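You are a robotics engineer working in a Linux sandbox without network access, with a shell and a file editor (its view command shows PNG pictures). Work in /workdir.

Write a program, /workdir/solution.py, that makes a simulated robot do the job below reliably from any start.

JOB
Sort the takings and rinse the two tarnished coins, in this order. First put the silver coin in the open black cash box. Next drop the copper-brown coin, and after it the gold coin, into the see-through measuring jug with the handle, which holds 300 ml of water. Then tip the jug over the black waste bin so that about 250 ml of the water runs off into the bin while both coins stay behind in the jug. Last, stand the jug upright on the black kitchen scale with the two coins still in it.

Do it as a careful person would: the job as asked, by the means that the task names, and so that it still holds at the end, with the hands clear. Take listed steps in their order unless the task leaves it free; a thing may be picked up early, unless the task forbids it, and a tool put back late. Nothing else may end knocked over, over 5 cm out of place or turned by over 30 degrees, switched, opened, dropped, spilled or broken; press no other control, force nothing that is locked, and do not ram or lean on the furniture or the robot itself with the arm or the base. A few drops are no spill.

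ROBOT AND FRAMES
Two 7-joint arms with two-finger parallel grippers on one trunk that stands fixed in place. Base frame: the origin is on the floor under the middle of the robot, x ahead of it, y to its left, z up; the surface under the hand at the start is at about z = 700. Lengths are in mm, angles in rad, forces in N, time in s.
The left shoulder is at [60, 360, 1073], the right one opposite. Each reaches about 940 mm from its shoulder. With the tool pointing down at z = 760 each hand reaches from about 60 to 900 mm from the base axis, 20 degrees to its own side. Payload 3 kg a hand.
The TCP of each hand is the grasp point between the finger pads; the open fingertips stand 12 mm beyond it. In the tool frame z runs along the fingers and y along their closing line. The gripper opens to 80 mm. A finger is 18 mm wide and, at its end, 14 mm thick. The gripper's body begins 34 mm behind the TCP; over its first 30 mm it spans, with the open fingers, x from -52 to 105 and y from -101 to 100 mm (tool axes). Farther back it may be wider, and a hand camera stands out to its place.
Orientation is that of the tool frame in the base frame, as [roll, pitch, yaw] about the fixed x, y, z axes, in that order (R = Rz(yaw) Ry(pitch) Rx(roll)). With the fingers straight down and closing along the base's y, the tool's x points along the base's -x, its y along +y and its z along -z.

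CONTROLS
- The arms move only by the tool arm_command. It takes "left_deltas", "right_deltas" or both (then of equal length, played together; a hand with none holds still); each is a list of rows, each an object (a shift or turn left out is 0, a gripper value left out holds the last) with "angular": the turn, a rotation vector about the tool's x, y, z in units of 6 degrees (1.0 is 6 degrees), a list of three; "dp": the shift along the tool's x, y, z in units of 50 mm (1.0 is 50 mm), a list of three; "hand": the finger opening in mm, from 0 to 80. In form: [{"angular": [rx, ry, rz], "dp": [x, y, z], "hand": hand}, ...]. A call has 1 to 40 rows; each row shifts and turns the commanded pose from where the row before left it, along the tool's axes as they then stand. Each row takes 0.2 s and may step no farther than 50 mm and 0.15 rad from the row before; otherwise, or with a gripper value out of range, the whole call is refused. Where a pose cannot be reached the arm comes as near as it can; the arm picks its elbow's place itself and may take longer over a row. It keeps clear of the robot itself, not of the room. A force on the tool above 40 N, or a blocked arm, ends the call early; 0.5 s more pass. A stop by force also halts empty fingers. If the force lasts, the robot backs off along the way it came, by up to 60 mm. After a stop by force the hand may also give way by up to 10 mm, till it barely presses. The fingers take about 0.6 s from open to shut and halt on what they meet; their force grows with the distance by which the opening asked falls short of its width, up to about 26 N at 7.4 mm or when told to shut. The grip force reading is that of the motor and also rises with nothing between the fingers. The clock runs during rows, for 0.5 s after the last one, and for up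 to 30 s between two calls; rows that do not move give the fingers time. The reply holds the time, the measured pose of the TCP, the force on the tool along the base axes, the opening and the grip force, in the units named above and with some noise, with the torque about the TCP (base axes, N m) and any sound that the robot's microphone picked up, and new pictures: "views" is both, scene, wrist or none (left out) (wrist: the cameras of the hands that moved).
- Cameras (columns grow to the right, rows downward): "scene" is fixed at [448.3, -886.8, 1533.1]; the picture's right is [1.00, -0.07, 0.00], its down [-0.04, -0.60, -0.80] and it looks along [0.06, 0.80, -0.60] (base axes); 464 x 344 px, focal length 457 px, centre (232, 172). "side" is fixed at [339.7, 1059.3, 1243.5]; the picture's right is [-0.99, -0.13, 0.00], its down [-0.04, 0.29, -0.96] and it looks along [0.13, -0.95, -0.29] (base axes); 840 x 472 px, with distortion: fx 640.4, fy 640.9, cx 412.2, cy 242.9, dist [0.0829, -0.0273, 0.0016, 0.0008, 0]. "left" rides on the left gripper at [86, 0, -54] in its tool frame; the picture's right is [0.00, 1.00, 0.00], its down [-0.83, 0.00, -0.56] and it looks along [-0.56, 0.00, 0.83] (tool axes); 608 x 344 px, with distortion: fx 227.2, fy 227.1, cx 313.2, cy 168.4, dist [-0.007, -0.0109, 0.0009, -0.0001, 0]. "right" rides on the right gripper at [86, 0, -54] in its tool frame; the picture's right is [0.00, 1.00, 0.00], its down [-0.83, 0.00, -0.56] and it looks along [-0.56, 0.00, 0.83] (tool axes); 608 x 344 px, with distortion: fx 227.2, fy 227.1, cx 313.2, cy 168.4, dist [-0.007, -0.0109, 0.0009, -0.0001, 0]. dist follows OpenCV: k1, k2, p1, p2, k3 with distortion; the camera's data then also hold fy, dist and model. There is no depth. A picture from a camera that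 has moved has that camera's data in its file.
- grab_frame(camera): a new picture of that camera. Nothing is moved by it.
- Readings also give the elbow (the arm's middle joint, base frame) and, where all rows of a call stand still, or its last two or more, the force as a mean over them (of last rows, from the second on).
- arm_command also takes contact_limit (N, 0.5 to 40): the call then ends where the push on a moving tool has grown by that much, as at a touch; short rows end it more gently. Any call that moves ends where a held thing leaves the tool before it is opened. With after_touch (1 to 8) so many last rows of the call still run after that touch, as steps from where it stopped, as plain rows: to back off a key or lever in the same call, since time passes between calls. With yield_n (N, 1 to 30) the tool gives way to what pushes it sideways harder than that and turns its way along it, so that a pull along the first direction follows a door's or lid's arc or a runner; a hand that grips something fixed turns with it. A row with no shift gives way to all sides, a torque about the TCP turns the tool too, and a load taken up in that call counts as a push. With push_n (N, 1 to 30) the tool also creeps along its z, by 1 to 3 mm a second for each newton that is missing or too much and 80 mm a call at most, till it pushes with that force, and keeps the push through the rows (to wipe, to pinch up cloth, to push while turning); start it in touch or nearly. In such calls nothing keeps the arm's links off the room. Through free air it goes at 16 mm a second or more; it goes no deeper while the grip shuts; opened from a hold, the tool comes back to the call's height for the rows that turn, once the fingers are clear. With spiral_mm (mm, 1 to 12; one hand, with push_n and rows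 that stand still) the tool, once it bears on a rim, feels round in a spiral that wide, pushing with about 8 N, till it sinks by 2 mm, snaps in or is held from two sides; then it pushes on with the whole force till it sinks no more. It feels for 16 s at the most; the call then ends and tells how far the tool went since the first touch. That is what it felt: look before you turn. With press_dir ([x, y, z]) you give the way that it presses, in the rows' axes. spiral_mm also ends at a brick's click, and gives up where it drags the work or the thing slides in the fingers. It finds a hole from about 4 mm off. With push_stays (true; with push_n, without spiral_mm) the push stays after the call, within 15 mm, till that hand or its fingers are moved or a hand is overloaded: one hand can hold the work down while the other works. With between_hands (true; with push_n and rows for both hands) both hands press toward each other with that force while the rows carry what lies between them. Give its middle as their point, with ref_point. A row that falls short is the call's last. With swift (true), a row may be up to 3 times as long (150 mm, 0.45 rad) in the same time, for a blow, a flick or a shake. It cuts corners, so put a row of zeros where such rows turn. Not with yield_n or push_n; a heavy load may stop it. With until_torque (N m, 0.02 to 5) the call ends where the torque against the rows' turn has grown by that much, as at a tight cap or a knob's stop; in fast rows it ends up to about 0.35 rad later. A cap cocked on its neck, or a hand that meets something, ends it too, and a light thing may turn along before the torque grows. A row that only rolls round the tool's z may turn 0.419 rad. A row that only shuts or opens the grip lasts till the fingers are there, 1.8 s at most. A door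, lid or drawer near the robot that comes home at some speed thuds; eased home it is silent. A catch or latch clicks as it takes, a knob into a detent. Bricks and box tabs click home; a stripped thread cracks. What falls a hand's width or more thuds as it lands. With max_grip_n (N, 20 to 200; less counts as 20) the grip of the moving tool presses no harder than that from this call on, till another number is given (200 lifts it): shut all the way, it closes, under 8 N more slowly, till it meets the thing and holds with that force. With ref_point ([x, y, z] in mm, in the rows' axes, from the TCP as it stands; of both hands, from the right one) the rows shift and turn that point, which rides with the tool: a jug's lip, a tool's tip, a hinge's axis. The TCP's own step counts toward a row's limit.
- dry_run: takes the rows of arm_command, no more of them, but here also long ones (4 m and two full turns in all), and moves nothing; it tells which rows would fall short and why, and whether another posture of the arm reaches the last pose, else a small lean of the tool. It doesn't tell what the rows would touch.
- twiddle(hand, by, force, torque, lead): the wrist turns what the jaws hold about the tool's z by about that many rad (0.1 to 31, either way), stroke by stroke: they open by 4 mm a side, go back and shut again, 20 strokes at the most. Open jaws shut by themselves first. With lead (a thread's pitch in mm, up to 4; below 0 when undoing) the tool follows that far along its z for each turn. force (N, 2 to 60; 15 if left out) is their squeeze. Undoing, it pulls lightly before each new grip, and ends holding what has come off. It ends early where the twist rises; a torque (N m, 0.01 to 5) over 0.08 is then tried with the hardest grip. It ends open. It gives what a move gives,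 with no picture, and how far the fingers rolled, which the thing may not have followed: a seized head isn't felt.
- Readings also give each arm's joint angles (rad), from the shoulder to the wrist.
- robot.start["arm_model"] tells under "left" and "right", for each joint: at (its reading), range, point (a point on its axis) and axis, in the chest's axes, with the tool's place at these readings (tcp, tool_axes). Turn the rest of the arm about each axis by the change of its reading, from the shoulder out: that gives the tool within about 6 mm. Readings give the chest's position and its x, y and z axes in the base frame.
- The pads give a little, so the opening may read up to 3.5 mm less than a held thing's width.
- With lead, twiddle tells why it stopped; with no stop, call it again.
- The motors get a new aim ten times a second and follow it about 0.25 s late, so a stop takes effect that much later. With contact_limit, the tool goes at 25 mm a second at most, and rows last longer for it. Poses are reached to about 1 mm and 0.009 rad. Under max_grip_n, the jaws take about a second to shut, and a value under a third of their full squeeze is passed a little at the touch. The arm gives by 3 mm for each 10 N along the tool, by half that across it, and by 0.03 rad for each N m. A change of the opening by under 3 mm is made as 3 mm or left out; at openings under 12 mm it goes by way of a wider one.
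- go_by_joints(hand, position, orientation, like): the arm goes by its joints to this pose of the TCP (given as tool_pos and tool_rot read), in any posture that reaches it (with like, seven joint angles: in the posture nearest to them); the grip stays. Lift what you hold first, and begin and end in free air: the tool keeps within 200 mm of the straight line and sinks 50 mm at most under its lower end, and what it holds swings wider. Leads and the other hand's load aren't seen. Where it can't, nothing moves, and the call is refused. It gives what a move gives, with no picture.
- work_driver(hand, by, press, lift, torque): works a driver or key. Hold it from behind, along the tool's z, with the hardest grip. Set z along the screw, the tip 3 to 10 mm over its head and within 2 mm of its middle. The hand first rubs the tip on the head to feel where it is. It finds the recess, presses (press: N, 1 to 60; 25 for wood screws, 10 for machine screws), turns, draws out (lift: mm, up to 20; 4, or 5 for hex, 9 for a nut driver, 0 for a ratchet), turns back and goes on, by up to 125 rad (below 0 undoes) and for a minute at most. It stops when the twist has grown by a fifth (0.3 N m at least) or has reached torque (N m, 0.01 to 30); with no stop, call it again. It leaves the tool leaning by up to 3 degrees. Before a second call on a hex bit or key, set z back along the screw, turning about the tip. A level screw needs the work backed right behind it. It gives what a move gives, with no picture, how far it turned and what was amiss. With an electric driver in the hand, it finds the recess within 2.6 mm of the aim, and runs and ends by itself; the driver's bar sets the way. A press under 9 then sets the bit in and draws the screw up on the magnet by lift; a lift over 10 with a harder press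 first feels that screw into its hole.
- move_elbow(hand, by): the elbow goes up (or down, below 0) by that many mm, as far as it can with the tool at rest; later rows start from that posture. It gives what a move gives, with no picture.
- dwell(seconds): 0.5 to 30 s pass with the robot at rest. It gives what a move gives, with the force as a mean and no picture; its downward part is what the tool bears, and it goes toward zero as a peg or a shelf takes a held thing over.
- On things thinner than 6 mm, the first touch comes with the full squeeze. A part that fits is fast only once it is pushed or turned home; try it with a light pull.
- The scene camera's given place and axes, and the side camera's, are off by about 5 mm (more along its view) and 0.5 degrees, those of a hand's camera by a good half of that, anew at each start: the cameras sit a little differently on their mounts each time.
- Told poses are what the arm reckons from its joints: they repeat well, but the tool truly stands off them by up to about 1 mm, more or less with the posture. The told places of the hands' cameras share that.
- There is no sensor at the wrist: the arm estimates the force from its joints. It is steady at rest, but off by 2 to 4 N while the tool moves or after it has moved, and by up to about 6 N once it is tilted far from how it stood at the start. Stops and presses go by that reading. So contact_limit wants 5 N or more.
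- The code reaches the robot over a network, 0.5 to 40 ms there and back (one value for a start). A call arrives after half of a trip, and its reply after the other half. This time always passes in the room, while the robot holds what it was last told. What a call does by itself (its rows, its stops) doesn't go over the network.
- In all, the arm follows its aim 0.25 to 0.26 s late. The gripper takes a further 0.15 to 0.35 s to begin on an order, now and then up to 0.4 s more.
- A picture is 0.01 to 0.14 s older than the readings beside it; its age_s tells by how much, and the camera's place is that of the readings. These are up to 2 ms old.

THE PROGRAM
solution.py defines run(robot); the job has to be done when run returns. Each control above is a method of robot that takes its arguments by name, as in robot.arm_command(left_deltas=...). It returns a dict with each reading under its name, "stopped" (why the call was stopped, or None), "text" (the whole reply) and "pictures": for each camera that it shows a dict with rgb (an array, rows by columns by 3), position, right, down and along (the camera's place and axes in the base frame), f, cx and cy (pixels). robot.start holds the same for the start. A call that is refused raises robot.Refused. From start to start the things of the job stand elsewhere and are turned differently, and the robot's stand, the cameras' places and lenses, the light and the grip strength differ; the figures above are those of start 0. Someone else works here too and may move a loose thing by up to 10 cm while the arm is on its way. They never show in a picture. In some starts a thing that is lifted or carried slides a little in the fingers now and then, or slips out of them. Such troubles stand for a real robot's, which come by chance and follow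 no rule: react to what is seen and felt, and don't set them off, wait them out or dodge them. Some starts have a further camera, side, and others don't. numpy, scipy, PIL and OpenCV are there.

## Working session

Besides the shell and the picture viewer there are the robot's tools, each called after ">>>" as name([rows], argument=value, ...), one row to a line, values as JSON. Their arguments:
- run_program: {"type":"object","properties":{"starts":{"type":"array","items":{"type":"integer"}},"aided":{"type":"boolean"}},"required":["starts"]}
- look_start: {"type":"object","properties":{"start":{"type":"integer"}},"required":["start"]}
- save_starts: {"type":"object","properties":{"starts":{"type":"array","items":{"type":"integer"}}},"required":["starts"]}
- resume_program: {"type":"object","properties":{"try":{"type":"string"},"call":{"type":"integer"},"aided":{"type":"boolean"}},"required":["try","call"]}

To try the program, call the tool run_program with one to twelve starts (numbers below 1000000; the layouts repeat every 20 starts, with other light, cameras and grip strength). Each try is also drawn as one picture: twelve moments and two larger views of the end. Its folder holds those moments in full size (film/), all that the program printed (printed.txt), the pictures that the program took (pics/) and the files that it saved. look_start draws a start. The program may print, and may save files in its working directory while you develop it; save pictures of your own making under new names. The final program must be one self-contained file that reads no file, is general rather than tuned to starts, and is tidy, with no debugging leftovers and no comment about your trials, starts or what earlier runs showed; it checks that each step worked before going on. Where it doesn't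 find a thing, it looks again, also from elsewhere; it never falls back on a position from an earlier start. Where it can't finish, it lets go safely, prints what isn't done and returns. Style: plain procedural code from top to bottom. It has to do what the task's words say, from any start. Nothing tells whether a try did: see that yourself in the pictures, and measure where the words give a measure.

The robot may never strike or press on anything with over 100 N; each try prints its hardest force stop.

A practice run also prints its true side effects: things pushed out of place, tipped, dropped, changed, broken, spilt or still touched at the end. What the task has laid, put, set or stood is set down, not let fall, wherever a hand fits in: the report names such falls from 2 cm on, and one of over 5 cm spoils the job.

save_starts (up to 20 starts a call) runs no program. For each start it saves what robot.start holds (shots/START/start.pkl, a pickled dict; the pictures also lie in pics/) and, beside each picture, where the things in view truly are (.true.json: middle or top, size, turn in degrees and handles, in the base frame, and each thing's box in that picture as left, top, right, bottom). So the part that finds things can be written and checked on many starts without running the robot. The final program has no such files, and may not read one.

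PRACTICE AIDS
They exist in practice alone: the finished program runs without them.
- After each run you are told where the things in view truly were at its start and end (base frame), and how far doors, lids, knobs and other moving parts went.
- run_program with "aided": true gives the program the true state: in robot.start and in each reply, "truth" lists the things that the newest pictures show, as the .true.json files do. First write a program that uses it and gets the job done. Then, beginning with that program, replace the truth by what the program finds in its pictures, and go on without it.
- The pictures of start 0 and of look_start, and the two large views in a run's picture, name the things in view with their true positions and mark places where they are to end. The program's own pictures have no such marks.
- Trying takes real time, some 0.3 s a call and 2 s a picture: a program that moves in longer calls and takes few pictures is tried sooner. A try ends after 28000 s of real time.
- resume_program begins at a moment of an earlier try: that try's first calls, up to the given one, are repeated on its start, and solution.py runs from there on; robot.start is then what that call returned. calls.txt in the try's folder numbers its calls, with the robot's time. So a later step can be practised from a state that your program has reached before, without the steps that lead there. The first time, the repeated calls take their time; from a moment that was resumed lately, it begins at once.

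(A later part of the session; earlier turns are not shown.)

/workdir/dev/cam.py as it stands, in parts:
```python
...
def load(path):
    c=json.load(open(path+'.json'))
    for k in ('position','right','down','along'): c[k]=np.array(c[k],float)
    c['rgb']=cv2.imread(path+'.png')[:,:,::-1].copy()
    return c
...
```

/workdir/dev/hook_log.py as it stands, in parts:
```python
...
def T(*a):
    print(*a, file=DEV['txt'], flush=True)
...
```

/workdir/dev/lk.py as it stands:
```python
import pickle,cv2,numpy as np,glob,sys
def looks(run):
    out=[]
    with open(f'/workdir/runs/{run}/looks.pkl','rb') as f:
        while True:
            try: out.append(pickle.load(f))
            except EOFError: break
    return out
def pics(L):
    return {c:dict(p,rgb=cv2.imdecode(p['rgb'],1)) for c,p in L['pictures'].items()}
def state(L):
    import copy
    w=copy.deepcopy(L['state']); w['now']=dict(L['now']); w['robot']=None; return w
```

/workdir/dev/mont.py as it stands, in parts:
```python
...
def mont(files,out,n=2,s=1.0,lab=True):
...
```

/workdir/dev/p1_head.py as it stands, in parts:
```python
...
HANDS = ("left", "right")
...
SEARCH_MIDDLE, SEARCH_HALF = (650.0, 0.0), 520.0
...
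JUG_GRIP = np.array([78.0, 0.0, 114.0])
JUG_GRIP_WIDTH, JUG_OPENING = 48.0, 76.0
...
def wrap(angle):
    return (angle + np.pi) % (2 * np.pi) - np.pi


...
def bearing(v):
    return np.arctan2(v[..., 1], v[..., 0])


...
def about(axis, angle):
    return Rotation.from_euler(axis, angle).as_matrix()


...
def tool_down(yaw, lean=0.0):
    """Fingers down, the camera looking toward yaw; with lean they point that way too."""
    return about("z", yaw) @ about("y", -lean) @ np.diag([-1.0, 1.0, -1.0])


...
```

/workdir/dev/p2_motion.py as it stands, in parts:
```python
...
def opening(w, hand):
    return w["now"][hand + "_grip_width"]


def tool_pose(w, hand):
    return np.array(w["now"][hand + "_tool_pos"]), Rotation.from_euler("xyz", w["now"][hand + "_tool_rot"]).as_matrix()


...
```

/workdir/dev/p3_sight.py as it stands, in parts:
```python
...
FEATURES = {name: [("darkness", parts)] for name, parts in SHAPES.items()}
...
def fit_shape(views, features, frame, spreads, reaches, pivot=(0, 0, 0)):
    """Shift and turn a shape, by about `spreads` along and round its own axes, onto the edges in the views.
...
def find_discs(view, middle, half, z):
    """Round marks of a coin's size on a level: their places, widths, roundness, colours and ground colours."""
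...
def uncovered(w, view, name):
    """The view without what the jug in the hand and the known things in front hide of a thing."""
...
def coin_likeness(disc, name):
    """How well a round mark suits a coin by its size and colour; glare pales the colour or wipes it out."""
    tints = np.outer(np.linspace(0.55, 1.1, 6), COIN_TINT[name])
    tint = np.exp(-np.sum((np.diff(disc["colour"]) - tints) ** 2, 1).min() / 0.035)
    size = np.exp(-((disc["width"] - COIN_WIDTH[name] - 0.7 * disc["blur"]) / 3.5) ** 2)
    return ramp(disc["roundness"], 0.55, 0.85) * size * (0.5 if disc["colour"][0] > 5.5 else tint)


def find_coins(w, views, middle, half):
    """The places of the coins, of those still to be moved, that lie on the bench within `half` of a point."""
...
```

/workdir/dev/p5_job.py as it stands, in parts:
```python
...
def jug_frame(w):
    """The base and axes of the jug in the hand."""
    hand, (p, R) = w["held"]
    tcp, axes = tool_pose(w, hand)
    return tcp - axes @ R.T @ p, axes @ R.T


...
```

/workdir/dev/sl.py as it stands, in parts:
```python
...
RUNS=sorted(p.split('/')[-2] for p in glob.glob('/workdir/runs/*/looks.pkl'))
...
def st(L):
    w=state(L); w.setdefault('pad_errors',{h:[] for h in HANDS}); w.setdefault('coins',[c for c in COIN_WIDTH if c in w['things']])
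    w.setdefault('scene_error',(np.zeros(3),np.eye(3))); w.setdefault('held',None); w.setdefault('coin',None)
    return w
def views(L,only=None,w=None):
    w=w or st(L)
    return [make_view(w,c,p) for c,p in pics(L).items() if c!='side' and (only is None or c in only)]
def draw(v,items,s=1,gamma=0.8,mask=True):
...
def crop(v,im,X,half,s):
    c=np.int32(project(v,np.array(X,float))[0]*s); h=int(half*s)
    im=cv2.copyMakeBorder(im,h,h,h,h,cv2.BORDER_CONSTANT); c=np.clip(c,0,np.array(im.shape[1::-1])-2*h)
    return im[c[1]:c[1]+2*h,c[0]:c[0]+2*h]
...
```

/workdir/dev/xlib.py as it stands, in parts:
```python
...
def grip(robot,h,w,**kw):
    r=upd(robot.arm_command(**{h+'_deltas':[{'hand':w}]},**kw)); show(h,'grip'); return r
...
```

View /tmp/m.png

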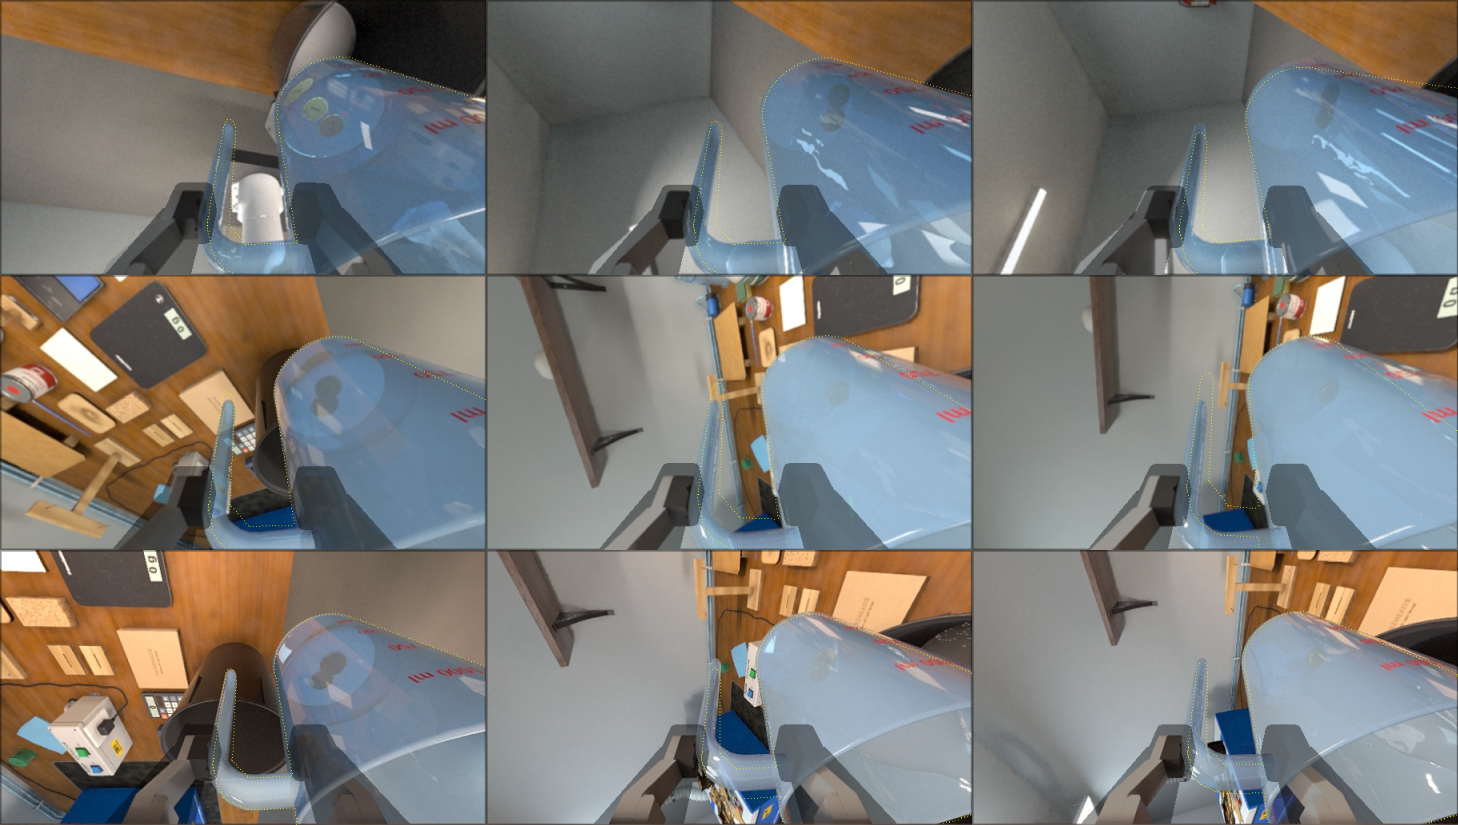

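```bash
cd /workdir/dev; cat > g2.py <<'E'
from sl import *
NOM=[about('y',l)@tool_down(s*np.pi/2) for l in (0,0.09,0.17,0.24) for s in (1,-1)]
data=[]
for run in RUNS:
    Ls=looks(run); nom=None; pads={h:[] for h in HANDS}
    for L in Ls:
        if run<'011' and L['tag'] in('start','survey'):
            w=st(L); w['pad_errors']=pads; views(L,HANDS,w)
        if L['tag'] not in('grip','check_grip'): 
            if not L['state'].get('held'): nom=None
            continue
        w=st(L)
        if run<'011': w['pad_errors']=pads
        h=w['held'][0]
        if opening(w,h)<2: continue
        first=nom is None
        if first: nom=min(NOM,key=lambda R:np.abs(R-w['held'][1][1]).sum())
        t=L['raw']['jug']
        if abs(t['when']-w['now']['time_s'])>0.3: continue
        v=views(L,[h],w)[0]
        data.append((run,first,{k:w[k] for k in('now','held')},{k:v[k] for k in('camera','position','axes','focal','centre','rgb','free','blueness','lightness')},nom,t))
for d in data: d[3]['rgb']=np.uint8(d[3]['rgb'])
pickle.dump(data,open('/tmp/grips.pkl','wb')); print(len(data))
E
python3 g2.py; cat > g3.py <<'E'
from sl import *
data=pickle.load(open('/tmp/grips.pkl','rb'))
def errs(fr,t):
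    base,axes=fr; c=base+axes@[14.2,0,72.5]
    tilt=np.degrees(np.arccos(min(1,axes[2,2]))); dy=wrap(bearing(axes[:,0])-np.radians(t['yaw']))
    return [*((c-t['centre'])@axes),tilt-t['tilt'],np.degrees(dy*np.hypot(*axes[:2,0])),t['tilt']]
def test(label,spreads,reaches=(16,12,8,5,3,1,0,0),show=False):
    E=[]
    for run,first,w,v,nom,t in data:
        h=w['held'][0]; point=JUG_GRIP+[(opening(w,h)-JUG_GRIP_WIDTH)/2,0,0]; w=dict(w,held=(h,(point,nom)))
        fr=jug_frame(w); sh=0
        if spreads: fr,sh,_=fit_shape([v],FEATURES['jug'],fr,spreads,reaches,point)
        E.append(errs(fr,t))
        if show:
            tcp,R=tool_pose(w,h); print(run,int(first),opening(w,h),'nom err',np.round(errs(jug_frame(w),t),1),'fit',(tcp-fr[0])@fr[1]-point,np.degrees(Rotation.from_matrix(fr[1].T@R@nom.T).as_rotvec()),'err',np.round(E[-1][:5],1),'%.2f'%sh)
    E=np.array(E); p=E[:,5]>40
    print(label,'mean',E[:,:5].mean(0),'sd',E[:,:5].std(0),'max',np.abs(E[:,:5]).max(0),'pour tilt %.2f±%.2f'%(E[p,3].mean(),E[p,3].std()))
if __name__=='__main__':
    test('nominal',None)
    test('V1',[2,4,6,0.08,0.03,0.1])
    test('V2',[2,3,6,0.04,0.02,0.03])
    test('V3',[1,2,6,0.03,0.02,0.0])
    test('V4',[1,1,8,0.02,0.03,0.0])
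    test('V5',[0,0,8,0.0,0.03,0.0])
    test('V6',[0,3,8,0.0,0.03,0.0])
E
python3 g3.py
```

```text
112
nominal mean [-2.87  0.08  5.1  -2.01  0.43] sd [1.03 0.71 3.98 1.48 3.23] max [ 4.58  3.8  17.72  4.65 15.28] pour tilt -2.41±1.32
V1 mean [ 0.02  0.19  1.8  -0.55  0.03] sd [1.18 1.94 2.22 0.77 2.6 ] max [ 3.5   5.27 12.96  2.03 14.55] pour tilt -0.78±0.71
V2 mean [-0.09  0.01  2.39 -1.09  0.34] sd [1.28 1.88 2.32 0.99 2.93] max [ 5.57  4.79 10.75  3.02 14.99] pour tilt -1.36±0.89
V3 mean [-0.73  0.02  2.18 -0.8   0.44] sd [0.86 1.64 2.14 1.01 3.14] max [ 2.85  4.06 10.51  3.21 15.24] pour tilt -0.92±0.97
V4 mean [-0.43  0.03  1.64 -0.2   0.45] sd [0.81 1.18 1.99 0.82 3.08] max [ 2.36  3.89  9.41  2.97 15.21] pour tilt -0.22±0.79
V5 mean [-0.94  0.08  1.17  0.14  0.46] sd [0.65 0.71 2.02 0.92 3.07] max [ 2.37  3.8   9.59  3.46 15.28] pour tilt 0.24±0.80
V6 mean [-0.97  0.12  1.45  0.12  0.46] sd [0.66 1.94 1.79 0.94 3.07] max [ 2.64  6.28  7.01  3.48 15.28] pour tilt 0.22±0.83
```

```bash
cd /workdir/dev; python3 -c "
from g3 import *
test('V5',[0,0,8,0.0,0.03,0.0],show=True)" | sed 's/  */ /g' | awk '{print}' | grep -v "009_start1 \|010_start25\|010_start27\|009_start10" | cut -c5-170
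```

```text
start0 1 48.1 nom err [-2.7 -0.4 3.4 -1.6 -0. 2. ] fit [-0.04 -0. -1.69] [-0. 1.84 -0. ] err [-1.3 -0.4 3.1 -0.5 -0. ] 0.57
start0 0 48.1 nom err [-2.2 -0. 3.6 -1.7 -0.6 2. ] fit [-0. -0. -0.71] [-0. 0.96 0. ] err [-1.4 -0. 3.3 -0.9 -0.6] 0.52
start0 0 48.1 nom err [-3. -0.3 4.2 -2. 0.1 48. ] fit [-0.02 0. -0.5 ] [0. 1.4 0. ] err [-1.9 -0.3 3.2 -0.6 0.1] 0.52
start0 0 48.1 nom err [-3. -0.2 4. -2.2 -0.2 64. ] fit [-0.02 0. -0.25] [0. 1.82 0. ] err [-1.6 -0.2 2.3 -0.4 -0.2] 0.47
start0 0 48.1 nom err [-3. -0.4 3.7 -2.1 -0.3 74. ] fit [ 0.07 -0. 0.64] [0. 1.55 0. ] err [-1.8 -0.4 1.4 -0.6 -0.3] 0.40
start0 0 47.9 nom err [-2.5 -0.7 3.7 -2.3 -0.1 80. ] fit [ 0.06 -0. 0.76] [0. 1.72 0. ] err [-1.2 -0.7 1.1 -0.6 -0.1] 0.28
start0 0 47.9 nom err [-3.2 -0.1 3.9 -2. 0. 2. ] fit [-0.01 0. -0.62] [-0. 1.3 -0. ] err [-2.2 -0.1 3.2 -0.7 0. ] 0.64
start3 1 48.0 nom err [-3.1 0.5 4.2 -1.7 -0. 2. ] fit [ 0.05 -0. 1.03] [ 0. 2.12 -0. ] err [-1.5 0.5 0.9 0.4 -0. ] 0.55
start3 0 48.0 nom err [-3. 0.3 4.9 -1.8 0.7 2. ] fit [ 0.05 -0. 1.2 ] [ 0. 2.14 -0. ] err [-1.3 0.3 1.4 -0.1 0.7] 0.50
start3 0 48.0 nom err [-2.2 0.7 3.9 -2.3 0.2 48. ] fit [0.01 0. 1.92] [-0. 2.1 -0. ] err [-0.6 0.7 -0.3 -0.2 0.2] 0.44
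start3 0 47.6 nom err [-3.1 1.7 11.2 -3.6 3.2 66. ] fit [0.06 0. 6.09] [-0. 2.89 -0. ] err [-0.6 1.7 2. -0.7 2.9] 0.34
start3 0 47.5 nom err [-3.4 1.1 10.9 -3.1 3.3 75. ] fit [ 0.14 -0. 7.73] [-0. 2.68 -0. ] err [-1.1 1.1 0.3 -0.4 2.8] 0.33
start3 0 47.5 nom err [-3.1 0.9 11.6 -2.9 3.7 81. ] fit [0.14 0. 7.92] [-0. 2.38 0. ] err [-1.1 0.9 1.1 -0.5 3. ] 0.32
start3 0 47.1 nom err [-3.5 0.7 12.8 -3.8 5.7 4. ] fit [0.21 0. 5.96] [-0. 3.32 0. ] err [-0.7 0.7 3.3 -0.7 5.7] 0.45
start3 0 47.1 nom err [-3.5 0.7 12.9 -3.6 5.7 4. ] fit [0.22 0. 5.9 ] [-0. 3.33 -0. ] err [-0.7 0.7 3.4 -0.3 5.7] 0.45
start3 0 44.9 nom err [-2.6 0.6 13.5 -3.9 12.8 4. ] fit [0.13 0. 9.21] [0. 2.4 0. ] err [-0.5 0.6 1.8 -1.6 12.8] 0.29
start3 0 3.9 nom err [-3.3 3.8 10.9 -4.6 15.3 5. ] fit [ 0.09 -0. 3.63] [0. 1.3 0. ] err [-2.2 3.8 6.4 -3.5 15.3] 0.37
start4 1 47.9 nom err [-2.2 1.3 2.3 -0.9 0.1 1. ] fit [-0.05 0. -1.73] [0. 3.64 0. ] err [0.5 1.3 0. 2.6 0.1] 0.46
start4 0 47.9 nom err [-1.9 -0.4 2.2 -1.5 -0.3 2. ] fit [ 0. -0. -1.16] [-0. 2.24 0. ] err [-0.2 -0.4 0.9 0.6 -0.3] 0.41
start4 0 47.9 nom err [-2.1 -0.6 1.4 -1.7 -0.3 48. ] fit [ 0.07 -0. -2.02] [-0. 2.5 0. ] err [-0.4 -0.6 0.7 0.8 -0.3] 0.36
start4 0 47.9 nom err [-2.5 -0.9 2.1 -1.7 -0.1 64. ] fit [-0.01 -0. -1.88] [0. 3.13 0. ] err [-0.2 -0.9 0.5 1.4 -0.1] 0.33
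start4 0 47.9 nom err [-2.4 -0.4 1.6 -2.1 -0.3 74. ] fit [ 0.03 -0. -1.08] [ 0. 2.65 -0. ] err [-0.5 -0.4 -0.2 0.5 -0.3] 0.30
start4 0 47.9 nom err [-3.1 -1.1 1.5 -1.2 -0.2 79. ] fit [ 0.07 -0. -1.07] [-0. 2.84 0. ] err [-1.1 -1.1 -0.4 1.6 -0.2] 0.32
start4 0 47.9 nom err [-2.7 1.4 2.1 -1.6 -0.6 2. ] fit [-0.05 -0. -1.31] [-0. 3.24 -0. ] err [-0.2 1.4 -0.1 1.4 -0.6] 0.40
start22 1 48.0 nom err [-4.2 0.3 11.1 -2.5 -0. 3. ] fit [0.28 0. 4.75] [-0. 3.41 -0. ] err [-1.5 0.3 2.7 -0.1 -0. ] 0.63
start22 0 48.0 nom err [-4.1 -0.1 11.1 -3.6 0.2 4. ] fit [0.14 0. 4.99] [-0. 3.74 -0. ] err [-0.9 -0.1 2.1 -0.2 0.2] 0.49
start22 0 48.0 nom err [-4. -0.3 11. -3.7 0.3 50. ] fit [ 0.07 -0. 5.28] [-0. 3.64 0. ] err [-0.9 -0.3 1.8 -0.1 0.3] 0.39
start22 0 48.0 nom err [-4.6 -0. 11. -3.9 0.6 66. ] fit [-0.12 0. 4.91] [0. 4.01 0. ] err [-0.9 -0. 1.8 0.1 0.5] 0.42
start22 0 47.7 nom err [-3.9 0.1 10.5 -4. 0.6 76. ] fit [ 0.05 -0. 5.52] [ 0. 3.34 -0. ] err [-1. 0.1 1.4 -0.7 0.4] 0.37
start22 0 47.7 nom err [-4.2 -0.7 10.6 -4.2 0.4 82. ] fit [-0.1 0. 5.35] [ 0. 2.99 -0. ] err [-1.5 -0.7 2.1 -1.2 0.4] 0.39
start22 0 47.4 nom err [-3.8 1. 17.7 -3.9 3.1 4. ] fit [ 0.28 -0. 8.24] [0. 2.47 0. ] err [-1.6 1. 6.9 -1.6 3.1] 0.50
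start22 1 49.2 nom err [-1.1 -0.1 -1.4 -0.9 -0.7 1. ] fit [ 0.01 0. -1.74] [ 0. -0.65 -0. ] err [-1.6 -0.1 1. -0.2 -0.7] 0.52
start22 0 49.2 nom err [ 0. 0. -1.4 -0.6 -1.2 1. ] fit [ 0.03 -0. -1.85] [ 0. -1.18 -0. ] err [-0.9 0. 1.8 0.1 -1.2] 0.52
start26 1 48.4 nom err [-1.5 0.6 -0.1 -0.8 -0.8 1. ] fit [-0.01 0. -1.19] [ 0. 0.62 -0. ] err [-1.1 0.6 0.4 -0.6 -0.8] 0.64
start26 0 47.3 nom err [-4.1 -0.1 10.2 -4.2 -4.7 5. ] fit [ 0.11 -0. 4.36] [-0. 4.42 -0. ] err [-0.4 -0.1 1.1 0.2 -4.7] 0.48
start26 0 47.3 nom err [-4.6 -0.7 10.2 -3.9 -4.9 50. ] fit [0.19 0. 5.75] [ 0. 4.13 -0. ] err [-1.2 -0.7 0.1 0.2 -4.5] 0.44
start26 0 47.3 nom err [-4.1 -0.9 10. -4. -5.2 66. ] fit [ 0.16 -0. 5.05] [-0. 3.97 0. ] err [-0.8 -0.9 0.7 -0.1 -4.5] 0.40
start26 0 47.3 nom err [-4.4 -0.9 10.4 -4.1 -5.6 76. ] fit [ 0.25 -0. 4.62] [0. 3.92 0. ] err [-1.2 -0.9 1.6 -0.2 -4.5] 0.37
start26 0 47.3 nom err [-3.6 -1.3 10.4 -4. -6.2 82. ] fit [0.24 0. 4.55] [0. 3.34 0. ] err [-0.9 -1.3 2.3 -0.7 -4.4] 0.34
start26 0 44.6 nom err [ -2.1 -1.8 15.1 -2.7 -12.2 3. ] fit [-0.03 -0. 12.4 ] [ 0. 1.68 -0. ] err [ -0.4 -1.8 0.9 -1.5 -12.2] 0.48
start29 1 48.2 nom err [-1.1 0.3 0.5 0.2 -0.9 0. ] fit [ 0. -0. -0.42] [0. 1.06 0. ] err [-0.3 0.3 -0.2 0.9 -0.9] 0.61
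start29 0 48.2 nom err [-1.5 -0.1 1. -0.4 0. 1. ] fit [ 0. 0. -0.19] [0. 0.99 0. ] err [-0.8 -0.1 0.1 0.4 0. ] 0.49
start29 0 48.2 nom err [-1.4 -0.2 0.7 -0.3 -0.5 46. ] fit [0.02 0. 0.5 ] [-0. 1.19 0. ] err [-0.5 -0.2 -1.1 0.9 -0.5] 0.47
start29 0 48.2 nom err [-2. -0.4 1.4 0.2 -0.8 62. ] fit [0.01 0. 1.66] [0. 0.94 0. ] err [-1.3 -0.4 -1.3 1.1 -0.7] 0.46
start29 0 48.1 nom err [-1.2 0.3 1.2 0.2 -0.7 72. ] fit [0.01 0. 1.48] [-0. 0.86 -0. ] err [-0.6 0.3 -1.2 1.1 -0.7] 0.43
start29 0 48.1 nom err [-1.1 -0.1 1.6 -0.2 -0.5 78. ] fit [ 0.01 -0. 1.59] [-0. 0.77 -0. ] err [-0.6 -0.1 -0.8 0.6 -0.5] 0.41
start29 0 48.0 nom err [-1.7 -1.1 1.5 0.2 -1.1 0. ] fit [ 0. -0. -0.51] [-0. 0.55 -0. ] err [-1.3 -1.1 1.4 0.6 -1.1] 0.58
start32 1 48.0 nom err [-3.3 -0.1 5.2 -1.6 0.2 2. ] fit [0.01 0. 0.06] [-0. 2.73 -0. ] err [-1.2 -0.1 2.2 0.4 0.2] 0.61
start32 0 48.0 nom err [-3.3 0.1 5.7 -2.8 -0.1 3. ] fit [ 0. -0. -0.02] [-0. 2.97 -0. ] err [-1. 0.1 2.5 0.1 -0. ] 0.42
start32 0 48.0 nom err [-4. -0.3 4.5 -2.5 0.8 48. ] fit [ 0.09 -0. -1.17] [0. 3.49 0. ] err [-1.4 -0.3 1.9 1. 0.7] 0.34
start32 0 48.0 nom err [-3.4 0.2 5.3 -2.6 0.4 65. ] fit [ 0.01 -0. -0.74] [0. 4. 0.] err [-0.3 0.2 1.7 1.4 0.4] 0.36
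start32 0 48.0 nom err [-4.3 -0.4 5.4 -3.4 0.4 75. ] fit [ 0. 0. -0.27] [0. 3.37 0. ] err [-1.6 -0.4 2.1 -0. 0.3] 0.31
start32 0 47.8 nom err [-3.9 -0.2 6. -3.1 0.7 81. ] fit [0.09 0. 0.15] [0. 3.33 0. ] err [-1.4 -0.2 2.3 0.2 0.5] 0.33
start32 0 47.8 nom err [-3.8 -0.1 4.8 -2.6 0.3 3. ] fit [ 0.05 -0. 0.87] [-0. 3.41 -0. ] err [-1.2 -0.1 0.3 0.5 0.3] 0.38
start36 1 48.3 nom err [-2. 0.4 1.4 0.2 1.2 0. ] fit [-0.08 0. -2.95] [-0. 1.69 -0. ] err [-0.6 0.4 2.5 1.5 1.2] 0.59
start36 0 47.9 nom err [-2.1 0.7 1. -0.7 0.9 1. ] fit [-0.04 -0. -2.91] [0. 1.16 0. ] err [-1.2 0.7 2.7 0.2 0.9] 0.55
start36 0 47.9 nom err [-2.5 -0.2 1.2 -1.1 1. 47. ] fit [-0.07 0. -2.65] [-0. 1.48 0. ] err [-1.3 -0.2 2.2 0.4 1. ] 0.47
start36 0 47.9 nom err [-1.8 0.5 0.9 -1. 1.2 63. ] fit [-0.02 -0. -2.64] [ 0. 2.23 -0. ] err [-0.2 0.5 1.1 1.2 1.1] 0.43
start36 0 47.9 nom err [-2.5 0.6 1.2 -1.1 1.2 73. ] fit [-0.02 -0. -2.11] [0. 1.29 0. ] err [-1.5 0.6 2. 0.2 1.1] 0.36
start36 0 47.9 nom err [-1.7 -0.2 1.5 -1.1 1. 79. ] fit [-0.05 -0. -2.08] [0. 0.94 0. ] err [-0.9 -0.2 2.5 -0.2 1. ] 0.32
start36 0 47.6 nom err [-3. 0.6 5. -2.5 3.2 3. ] fit [-0.05 -0. -1.22] [0. 3.23 0. ] err [-0.4 0.6 2.7 0.1 3.2] 0.62
start36 1 47.9 nom err [-0.9 0.4 -0.2 -0.7 0.1 1. ] fit [-0.02 0. -1.99] [-0. 0.47 0. ] err [-0.5 0.4 1.3 -0.8 0.1] 0.56
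start36 0 47.6 nom err [ 0.5 -0.2 4.5 -1.8 1.1 2. ] fit [-0.08 0. 3.89] [-0. -1.02 -0. ] err [-0.2 -0.2 1.7 -0.8 1.1] 0.50
start40 1 47.9 nom err [-1.7 0.2 2.7 -0.9 -1.6 1. ] fit [ 0.02 -0. 0.19] [-0. 2.85 0. ] err [ 0.4 0.2 -0.6 1.9 -1.6] 0.36
start40 0 47.9 nom err [-2. -0.1 3.3 1.5 -2. 0. ] fit [ 0.04 -0. 1.24] [ 0. 3.09 -0. ] err [ 0.3 -0.1 -1.4 1.6 -2. ] 0.35
start40 0 47.9 nom err [-2.4 0. 3.2 -1.6 -2.3 46. ] fit [0.03 0. 2.34] [0. 3.31 0. ] err [ 0. 0. -2.8 1.7 -2.2] 0.31
start40 0 47.9 nom err [-2. -0.2 3.4 -1.6 -1.8 62. ] fit [ 0.02 -0. 2.85] [0. 3.04 0. ] err [ 0.3 -0.2 -2.8 1.4 -1.6] 0.31
start40 0 47.9 nom err [-2.2 -0.3 3.2 -1.7 -2.1 72. ] fit [0.13 0. 3.21] [-0. 3.13 -0. ] err [ 0. -0.3 -3.5 1.4 -1.8] 0.25
start40 0 47.9 nom err [-1.7 -0.7 3.2 -1.4 -2. 77. ] fit [ 0.1 -0. 3.68] [0. 2.95 0. ] err [ 0.4 -0.7 -3.8 1.6 -1.8] 0.26
start40 0 47.9 nom err [-2.6 -0.4 3.2 0.7 -2.2 7. ] fit [-0. 0. 0.22] [0. 3.07 0. ] err [-0.3 -0.4 -0.4 -0. -1.8] 0.40
start42 1 48.0 nom err [-3. 0.4 3.1 -1.8 1.1 2. ] fit [ 0.01 -0. 0.08] [-0. 2.3 -0. ] err [-1.3 0.4 0.5 0.4 1.1] 0.54
start42 0 48.0 nom err [-3. 1. 3.8 0.6 1.8 1. ] fit [ 0.02 -0. 0.37] [0. 2.62 0. ] err [-1. 1. 0.6 0.2 1.8] 0.46
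start42 0 47.0 nom err [-4.3 1.9 11.3 -4.2 7.2 48. ] fit [0.03 0. 4.55] [-0. 4.26 0. ] err [-0.5 1.9 2.2 0.1 6.8] 0.34
start42 0 47.0 nom err [-4.4 1.1 12.1 -4.2 7.4 62. ] fit [-0.09 0. -2.3 ] [ 0. 4.55 -0. ] err [-0.2 1.1 9.6 0.4 6.8] 0.27
start42 0 47.0 nom err [-3.6 0.6 12.4 -4. 7.5 72. ] fit [ 0.02 -0. 1.47] [-0. 4.68 -0. ] err [0.6 0.6 5.8 0.7 6.6] 0.24
start42 0 47.0 nom err [-4.4 1.1 12.1 -3.4 7.7 77. ] fit [ 0.04 -0. 4.32] [-0. 4.74 0. ] err [-0.2 1.1 2.7 1.4 6.1] 0.29
start42 0 46.4 nom err [-3.5 1.7 13.1 2.5 9.5 1. ] fit [ 0.13 -0. 7.32] [ 0. 4.01 -0. ] err [0. 1.7 1.5 0.8 9.4] 0.42
start44 1 48.1 nom err [-2.4 0. 4.1 -1.4 0.1 2. ] fit [-0.12 0. -2.48] [0. 4.22 0. ] err [0.9 0. 1.9 1.6 0.1] 0.46
start44 0 48.1 nom err [-4.1 -0.4 5.1 -0.1 1.1 3. ] fit [ 0.05 0. -0.84] [ 0. 3.44 -0. ] err [-1.5 -0.4 2.2 -0.2 1. ] 0.38
start44 0 48.1 nom err [-3.9 0.6 4.8 -2.7 0.5 46. ] fit [ 0.08 -0. 7.84] [-0. 2.4 -0. ] err [-2.1 0.6 -5.6 -0.3 0.5] 0.39
start44 0 48.1 nom err [-3.3 0. 5. -2.8 -0.2 62. ] fit [ 0.03 -0. 1.26] [0. 3.17 0. ] err [-0.9 0. 0.3 0.4 0.2] 0.36
start44 0 48.1 nom err [-3.4 -0.1 4.5 -2.7 -1. 72. ] fit [ 0.09 -0. 2.47] [-0. 3.53 0. ] err [-0.8 -0.1 -1.7 0.8 0.4] 0.34
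start44 0 47.9 nom err [-3.7 -0.4 4.8 -2.7 -1.8 77. ] fit [ 0.1 -0. -1.76] [-0. 3.91 0. ] err [-0.8 -0.4 2.3 1.2 0.8] 0.34
start44 0 47.9 nom err [-3.5 -0.3 4.5 -0.2 1.4 10. ] fit [-0.04 -0. -1.33] [-0. 4.08 0. ] err [-0.3 -0.3 1.4 0.5 0.7] 0.36
ean [-0.94 0.08 1.17 0.14 0.46] sd [0.65 0.71 2.02 0.92 3.07] max [ 2.37 3.8 9.59 3.46 15.28] pour tilt 0.24±0.80
```

```bash
cd /workdir/dev; cat > g4.py <<'E'
from g3 import *
def seq(label,spreads,reaches=(16,12,8,5,3,1,0,0),lim=0.3,feat=None):
    E=[]; fin=[]
    for run,first,w,v,nom,t in data:
        h=w['held'][0]
        if first: grip=(JUG_GRIP,nom)
        point=np.array([JUG_GRIP[0] + (opening(w, h) - JUG_GRIP_WIDTH) / 2, *grip[0][1:]]); grip=(point,grip[1]); w=dict(w,held=(h,grip))
        fr,sh,_=fit_shape([v],feat or FEATURES['jug'],jug_frame(w),spreads,reaches,point)
        if sh>lim:
            tcp,R=tool_pose(w,h); grip=((tcp-fr[0])@fr[1],fr[1].T@R)
        w=dict(w,held=(h,grip)); E.append(errs(jug_frame(w),t))
    E=np.array(E); p=E[:,5]>70
    print(label,spreads,'mean',E[:,:4].mean(0),'sd',E[:,:4].std(0),'max',np.abs(E[:,:4]).max(0),'pour tilt %.2f±%.2f max %.1f'%(E[p,3].mean(),E[p,3].std(),np.abs(E[p,3]).max()))
seq('a',[0,0,6,0,0.03,0])
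seq('b',[0,0,4,0,0.015,0])
seq('c',[0,0,4,0,0.015,0],lim=0.22)
seq('d',[1,1,4,0.01,0.015,0],lim=0.22)
seq('e',[0,0,4,0,0.015,0],(12,8,5,3,1,0),lim=0.22)
seq('f',[0,0,4,0,0.015,0],(12,8,5,3,1,0),lim=0.22,feat=FEATURES['jug'][:1])
seq('g',[0,0,3,0,0.01,0],(12,8,5,3,1,0),lim=0.22)
seq('h',[0,1,4,0,0.015,0.04],(12,8,5,3,1,0),lim=0.22)
E
python3 g4.py
```

```text
a [0, 0, 6, 0, 0.03, 0] mean [-0.48  0.08  0.76  0.67] sd [0.75 0.71 1.84 0.86] max [1.97 3.8  6.92 2.56] pour tilt 0.90±0.83 max 2.4
b [0, 0, 4, 0, 0.015, 0] mean [-1.04  0.08  1.27  0.  ] sd [0.85 0.71 1.82 0.98] max [3.7  3.8  6.87 2.84] pour tilt 0.41±0.87 max 2.3
c [0, 0, 4, 0, 0.015, 0] mean [-0.88  0.08  0.91  0.15] sd [0.88 0.71 2.01 0.99] max [3.7  3.8  6.87 2.84] pour tilt 0.73±0.77 max 2.3
d [1, 1, 4, 0.01, 0.015, 0] mean [-0.35  0.07  1.54 -0.13] sd [0.85 1.67 1.61 0.85] max [2.31 4.28 5.41 2.82] pour tilt 0.27±0.75 max 1.9
e [0, 0, 4, 0, 0.015, 0] mean [-0.78  0.08  1.12  0.27] sd [0.85 0.71 1.76 0.97] max [3.58 3.8  6.76 2.72] pour tilt 0.83±0.81 max 2.3
f [0, 0, 4, 0, 0.015, 0] mean [-0.81  0.08 -0.75  0.23] sd [0.86 0.71 4.45 0.94] max [ 3.31  3.8  15.3   2.59] pour tilt 0.74±0.84 max 2.4
g [0, 0, 3, 0, 0.01, 0] mean [-1.6   0.08  1.73 -0.67] sd [0.98 0.71 2.52 1.15] max [ 4.02  3.8  10.21  3.42] pour tilt -0.34±1.19 max 2.9
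h [0, 1, 4, 0, 0.015, 0.04] mean [-0.83  0.23  1.31  0.24] sd [0.81 1.93 1.68 0.96] max [3.5  5.59 5.95 2.58] pour tilt 0.77±0.83 max 2.5
```

```bash
cd /workdir/dev; sed -i '/^seq(/d' g4.py; cat >> g4.py <<'E'
for x in (1,2):
  for p in (0.02,0.035):
    for lim in (0.22,0.3): seq(str(lim),[x,0,5,0,p,0],(12,8,5,3,1,0),lim=lim)
E
python3 g4.py
```

```text
0.22 [1, 0, 5, 0, 0.02, 0] mean [-0.18  0.08  1.26  0.21] sd [0.85 0.71 1.69 0.78] max [2.25 3.8  6.31 2.12] pour tilt 0.55±0.76 max 2.1
0.3 [1, 0, 5, 0, 0.02, 0] mean [-0.21  0.08  1.3   0.21] sd [0.84 0.71 1.59 0.78] max [2.25 3.8  6.31 1.94] pour tilt 0.55±0.74 max 1.9
0.22 [1, 0, 5, 0, 0.035, 0] mean [-0.13  0.08  1.14  0.41] sd [0.86 0.71 1.67 0.76] max [2.24 3.8  6.48 2.13] pour tilt 0.59±0.79 max 2.1
0.3 [1, 0, 5, 0, 0.035, 0] mean [-0.15  0.08  1.18  0.41] sd [0.84 0.71 1.57 0.75] max [2.24 3.8  6.48 2.05] pour tilt 0.59±0.78 max 2.0
0.22 [2, 0, 5, 0, 0.02, 0] mean [ 0.2   0.08  1.65 -0.23] sd [1.15 0.71 1.61 0.63] max [2.93 3.8  5.88 2.16] pour tilt -0.06±0.57 max 1.2
0.3 [2, 0, 5, 0, 0.02, 0] mean [ 0.18  0.08  1.66 -0.22] sd [1.16 0.71 1.58 0.64] max [2.93 3.8  5.88 2.16] pour tilt -0.03±0.58 max 1.2
0.22 [2, 0, 5, 0, 0.035, 0] mean [ 0.22  0.08  1.49 -0.01] sd [1.14 0.71 1.56 0.58] max [2.91 3.8  6.04 1.26] pour tilt -0.06±0.64 max 1.3
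0.3 [2, 0, 5, 0, 0.035, 0] mean [0.2  0.08 1.49 0.01] sd [1.15 0.71 1.56 0.59] max [2.91 3.8  6.04 1.26] pour tilt -0.00±0.67 max 1.3
```

```bash
cd /workdir/dev; cat > g5.py <<'E'
from sl import *
Ls=looks('011_start50'); idx=[i for i,L in enumerate(Ls) if L['tag']=='survey']; print(idx)
sel=idx[5:10]; vs=[]
for i in sel: vs+=views(Ls[i])
w=st(Ls[sel[-1]]); print(w['things'])
print(find_coins(w,vs,SEARCH_MIDDLE,SEARCH_HALF))
for p,v in w['last']:
    if v.max()>0: print(p,v)
ims=[]
for v in vs:
    u=uncovered(w,v,'coin'); ds=[d for d in find_discs(u,(428,253),40,702)]
    print(v['camera'],v['position'],[(d['place'],round(d['width'],1),round(d['roundness'],2),d['colour'],round(d['warmth'],2),round(coin_likeness(d,'gold'),2)) for d in ds])
    ims.append(crop(v,draw(u,[],3),(428,253,702),30,3))
mont(ims,'/tmp/m.png',7,1)
E
python3 g5.py
```

```text
[0, 1, 2, 3, 4, 25, 26, 27, 28, 29, 30, 31, 32, 33, 34, 35, 36, 37, 38, 39]
{'bin': array([509.3 , 350.46,   0.  ]), 'jug': array([520.27, -50.94,  -1.54]), 'scale': array([775.84,  79.6 ,   4.71]), 'box': array([ 728.18, -303.15,    0.53]), 'gold': array([427.18, 251.53,   0.  ])}
{'gold': array([427.7 , 251.17,   0.  ])}
[427.7  251.17   0.  ] [5.59]
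[689.  442.5   0. ] [0.]
[711.5 442.5   0. ] [0.]
[735.5 444.    0. ] [0.]
[711.5 471.    0. ] [0.]
[735.5 471.    0. ] [0.01]
[711.5 498.    0. ] [0.01]
[ 806.  -382.5    0. ] [0.06]
scene [ 176.11 -759.12 1663.67] [(array([425. , 251.5,   0. ]), np.float64(22.9), np.float32(0.88), array([5.17, 4.98, 4.52], dtype=float32), np.float64(1.41), np.float64(0.66))]
left [ 494.42  656.87 1300.66] []
right [246.69 202.57 827.73] [(array([427.3 , 251.61,   0.  ]), np.float64(24.6), np.float32(0.93), array([5.09, 4.83, 4.09], dtype=float32), np.float64(1.4), np.float64(0.89))]
left [ 350.5   165.68 1274.22] [(array([426.5, 251.5,   0. ]), np.float64(25.0), np.float32(0.95), array([5.03, 4.77, 4.07], dtype=float32), np.float64(1.21), np.float64(1.0))]
left [ 579.36  206.32 1251.8 ] []
right [ 349.38 -161.78 1274.12] [(array([425., 250.,   0.]), np.float64(24.6), np.float32(0.97), array([5.07, 4.88, 4.35], dtype=float32), np.float64(1.38), np.float64(0.97))]
right [ 577.03 -203.63 1251.32] [(array([426.5, 251.5,   0. ]), np.float64(25.0), np.float32(0.93), array([5.  , 4.75, 4.06], dtype=float32), np.float64(1.37), np.float64(1.0))]
```

View /tmp/m.png

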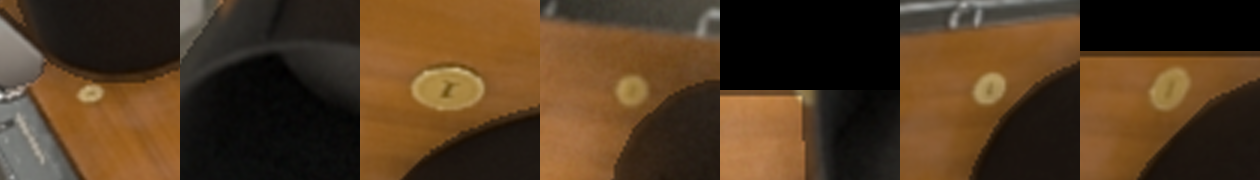

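```bash
cd /workdir/dev; grep "SURVEY\|TRUTH gold" ../runs/011_start50/trace.txt | tail -7 | sed "s/'bin.*'box e[0-9.]* y-*[0-9]*'//" | cut -c1-420; cat >> g5.py <<'E'
print('---')
for a in (10,15):
    sel=idx[a:a+5]; vs=[]
    for i in sel: vs+=views(Ls[i])
    w=st(Ls[sel[-1]]); print(w['things'],Ls[sel[-1]]['truth']['gold'])
    print(find_coins(w,vs,SEARCH_MIDDLE,SEARCH_HALF))
    for p,v in w['last']:
        if v.max()>0.1: print(p,v)
E
python3 g5.py | sed -n '/---/,$p'
```

```text
  SURVEY missing [] [, 'gold e2.5 y0', 'copper e3.2 y0', 'silver e1.8 y0'] {'bin': [509.3, 350.46, 0.0], 'jug': [518.73, -51.37, -1.58], 'scale': [775.84, 79.6, 4.71], 'box': [728.18, -303.15, 0.53], 'gold': [402.5, 150.0, 0.0], 'copper': [408.5, -189.0, 0.0], 'silver': [408.5, -108.0, 0.0]}
   TRUTH gold moved [405. 150.] -> [409. 209.] [409.0, 209.0, 701.0] -92.0 0
   TRUTH gold moved [409. 211.] -> [412. 247.] [412.0, 247.0, 701.0] -92.0 0
   TRUTH gold moved [412. 247.] -> [428. 253.] [428.0, 253.0, 701.0] -92.0 0
  SURVEY missing [] [, 'gold e1.9 y0'] {'bin': [509.23, 349.6, 0.0], 'jug': [518.77, -51.67, -1.57], 'scale': [775.93, 79.22, -1.57], 'box': [727.88, -303.89, 0.53], 'gold': [427.7, 251.17, 0.0]}
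  SURVEY missing [] [, 'gold e664.5 y0 BAD'] {'bin': [509.32, 349.95, 0.0], 'jug': [518.96, -51.57, -1.58], 'scale': [776.55, 79.09, 4.71], 'box': [728.03, -303.42, 0.53], 'gold': [998.0, -88.5, 0.0]}
  SURVEY missing [] [, 'gold e664.5 y0 BAD'] {'bin': [509.14, 350.12, 0.0], 'jug': [518.95, -51.33, -1.58], 'scale': [776.47, 79.34, -1.57], 'box': [728.17, -303.27, 0.53], 'gold': [998.0, -88.5, 0.0]}
---
{'bin': array([509.23, 349.6 ,   0.  ]), 'jug': array([518.77, -51.67,  -1.57]), 'scale': array([775.93,  79.22,  -1.57]), 'box': array([ 727.88, -303.89,    0.53]), 'gold': array([427.7 , 251.17,   0.  ])} [428. 253.   0.]
{'gold': array([426.5, 252. ,   0. ])}
[426.5 252.    0. ] [3.88]
[998.  -88.5   0. ] [0.63]
{'bin': array([509.32, 349.95,   0.  ]), 'jug': array([518.96, -51.57,  -1.58]), 'scale': array([776.55,  79.09,   4.71]), 'box': array([ 728.03, -303.42,    0.53]), 'gold': array([998. , -88.5,   0. ])} [428. 253.   0.]
{'gold': array([998. , -88.5,   0. ])}
[998.  -88.5   0. ] [0.63]
[1082.   142.5    0. ] [0.16]
```

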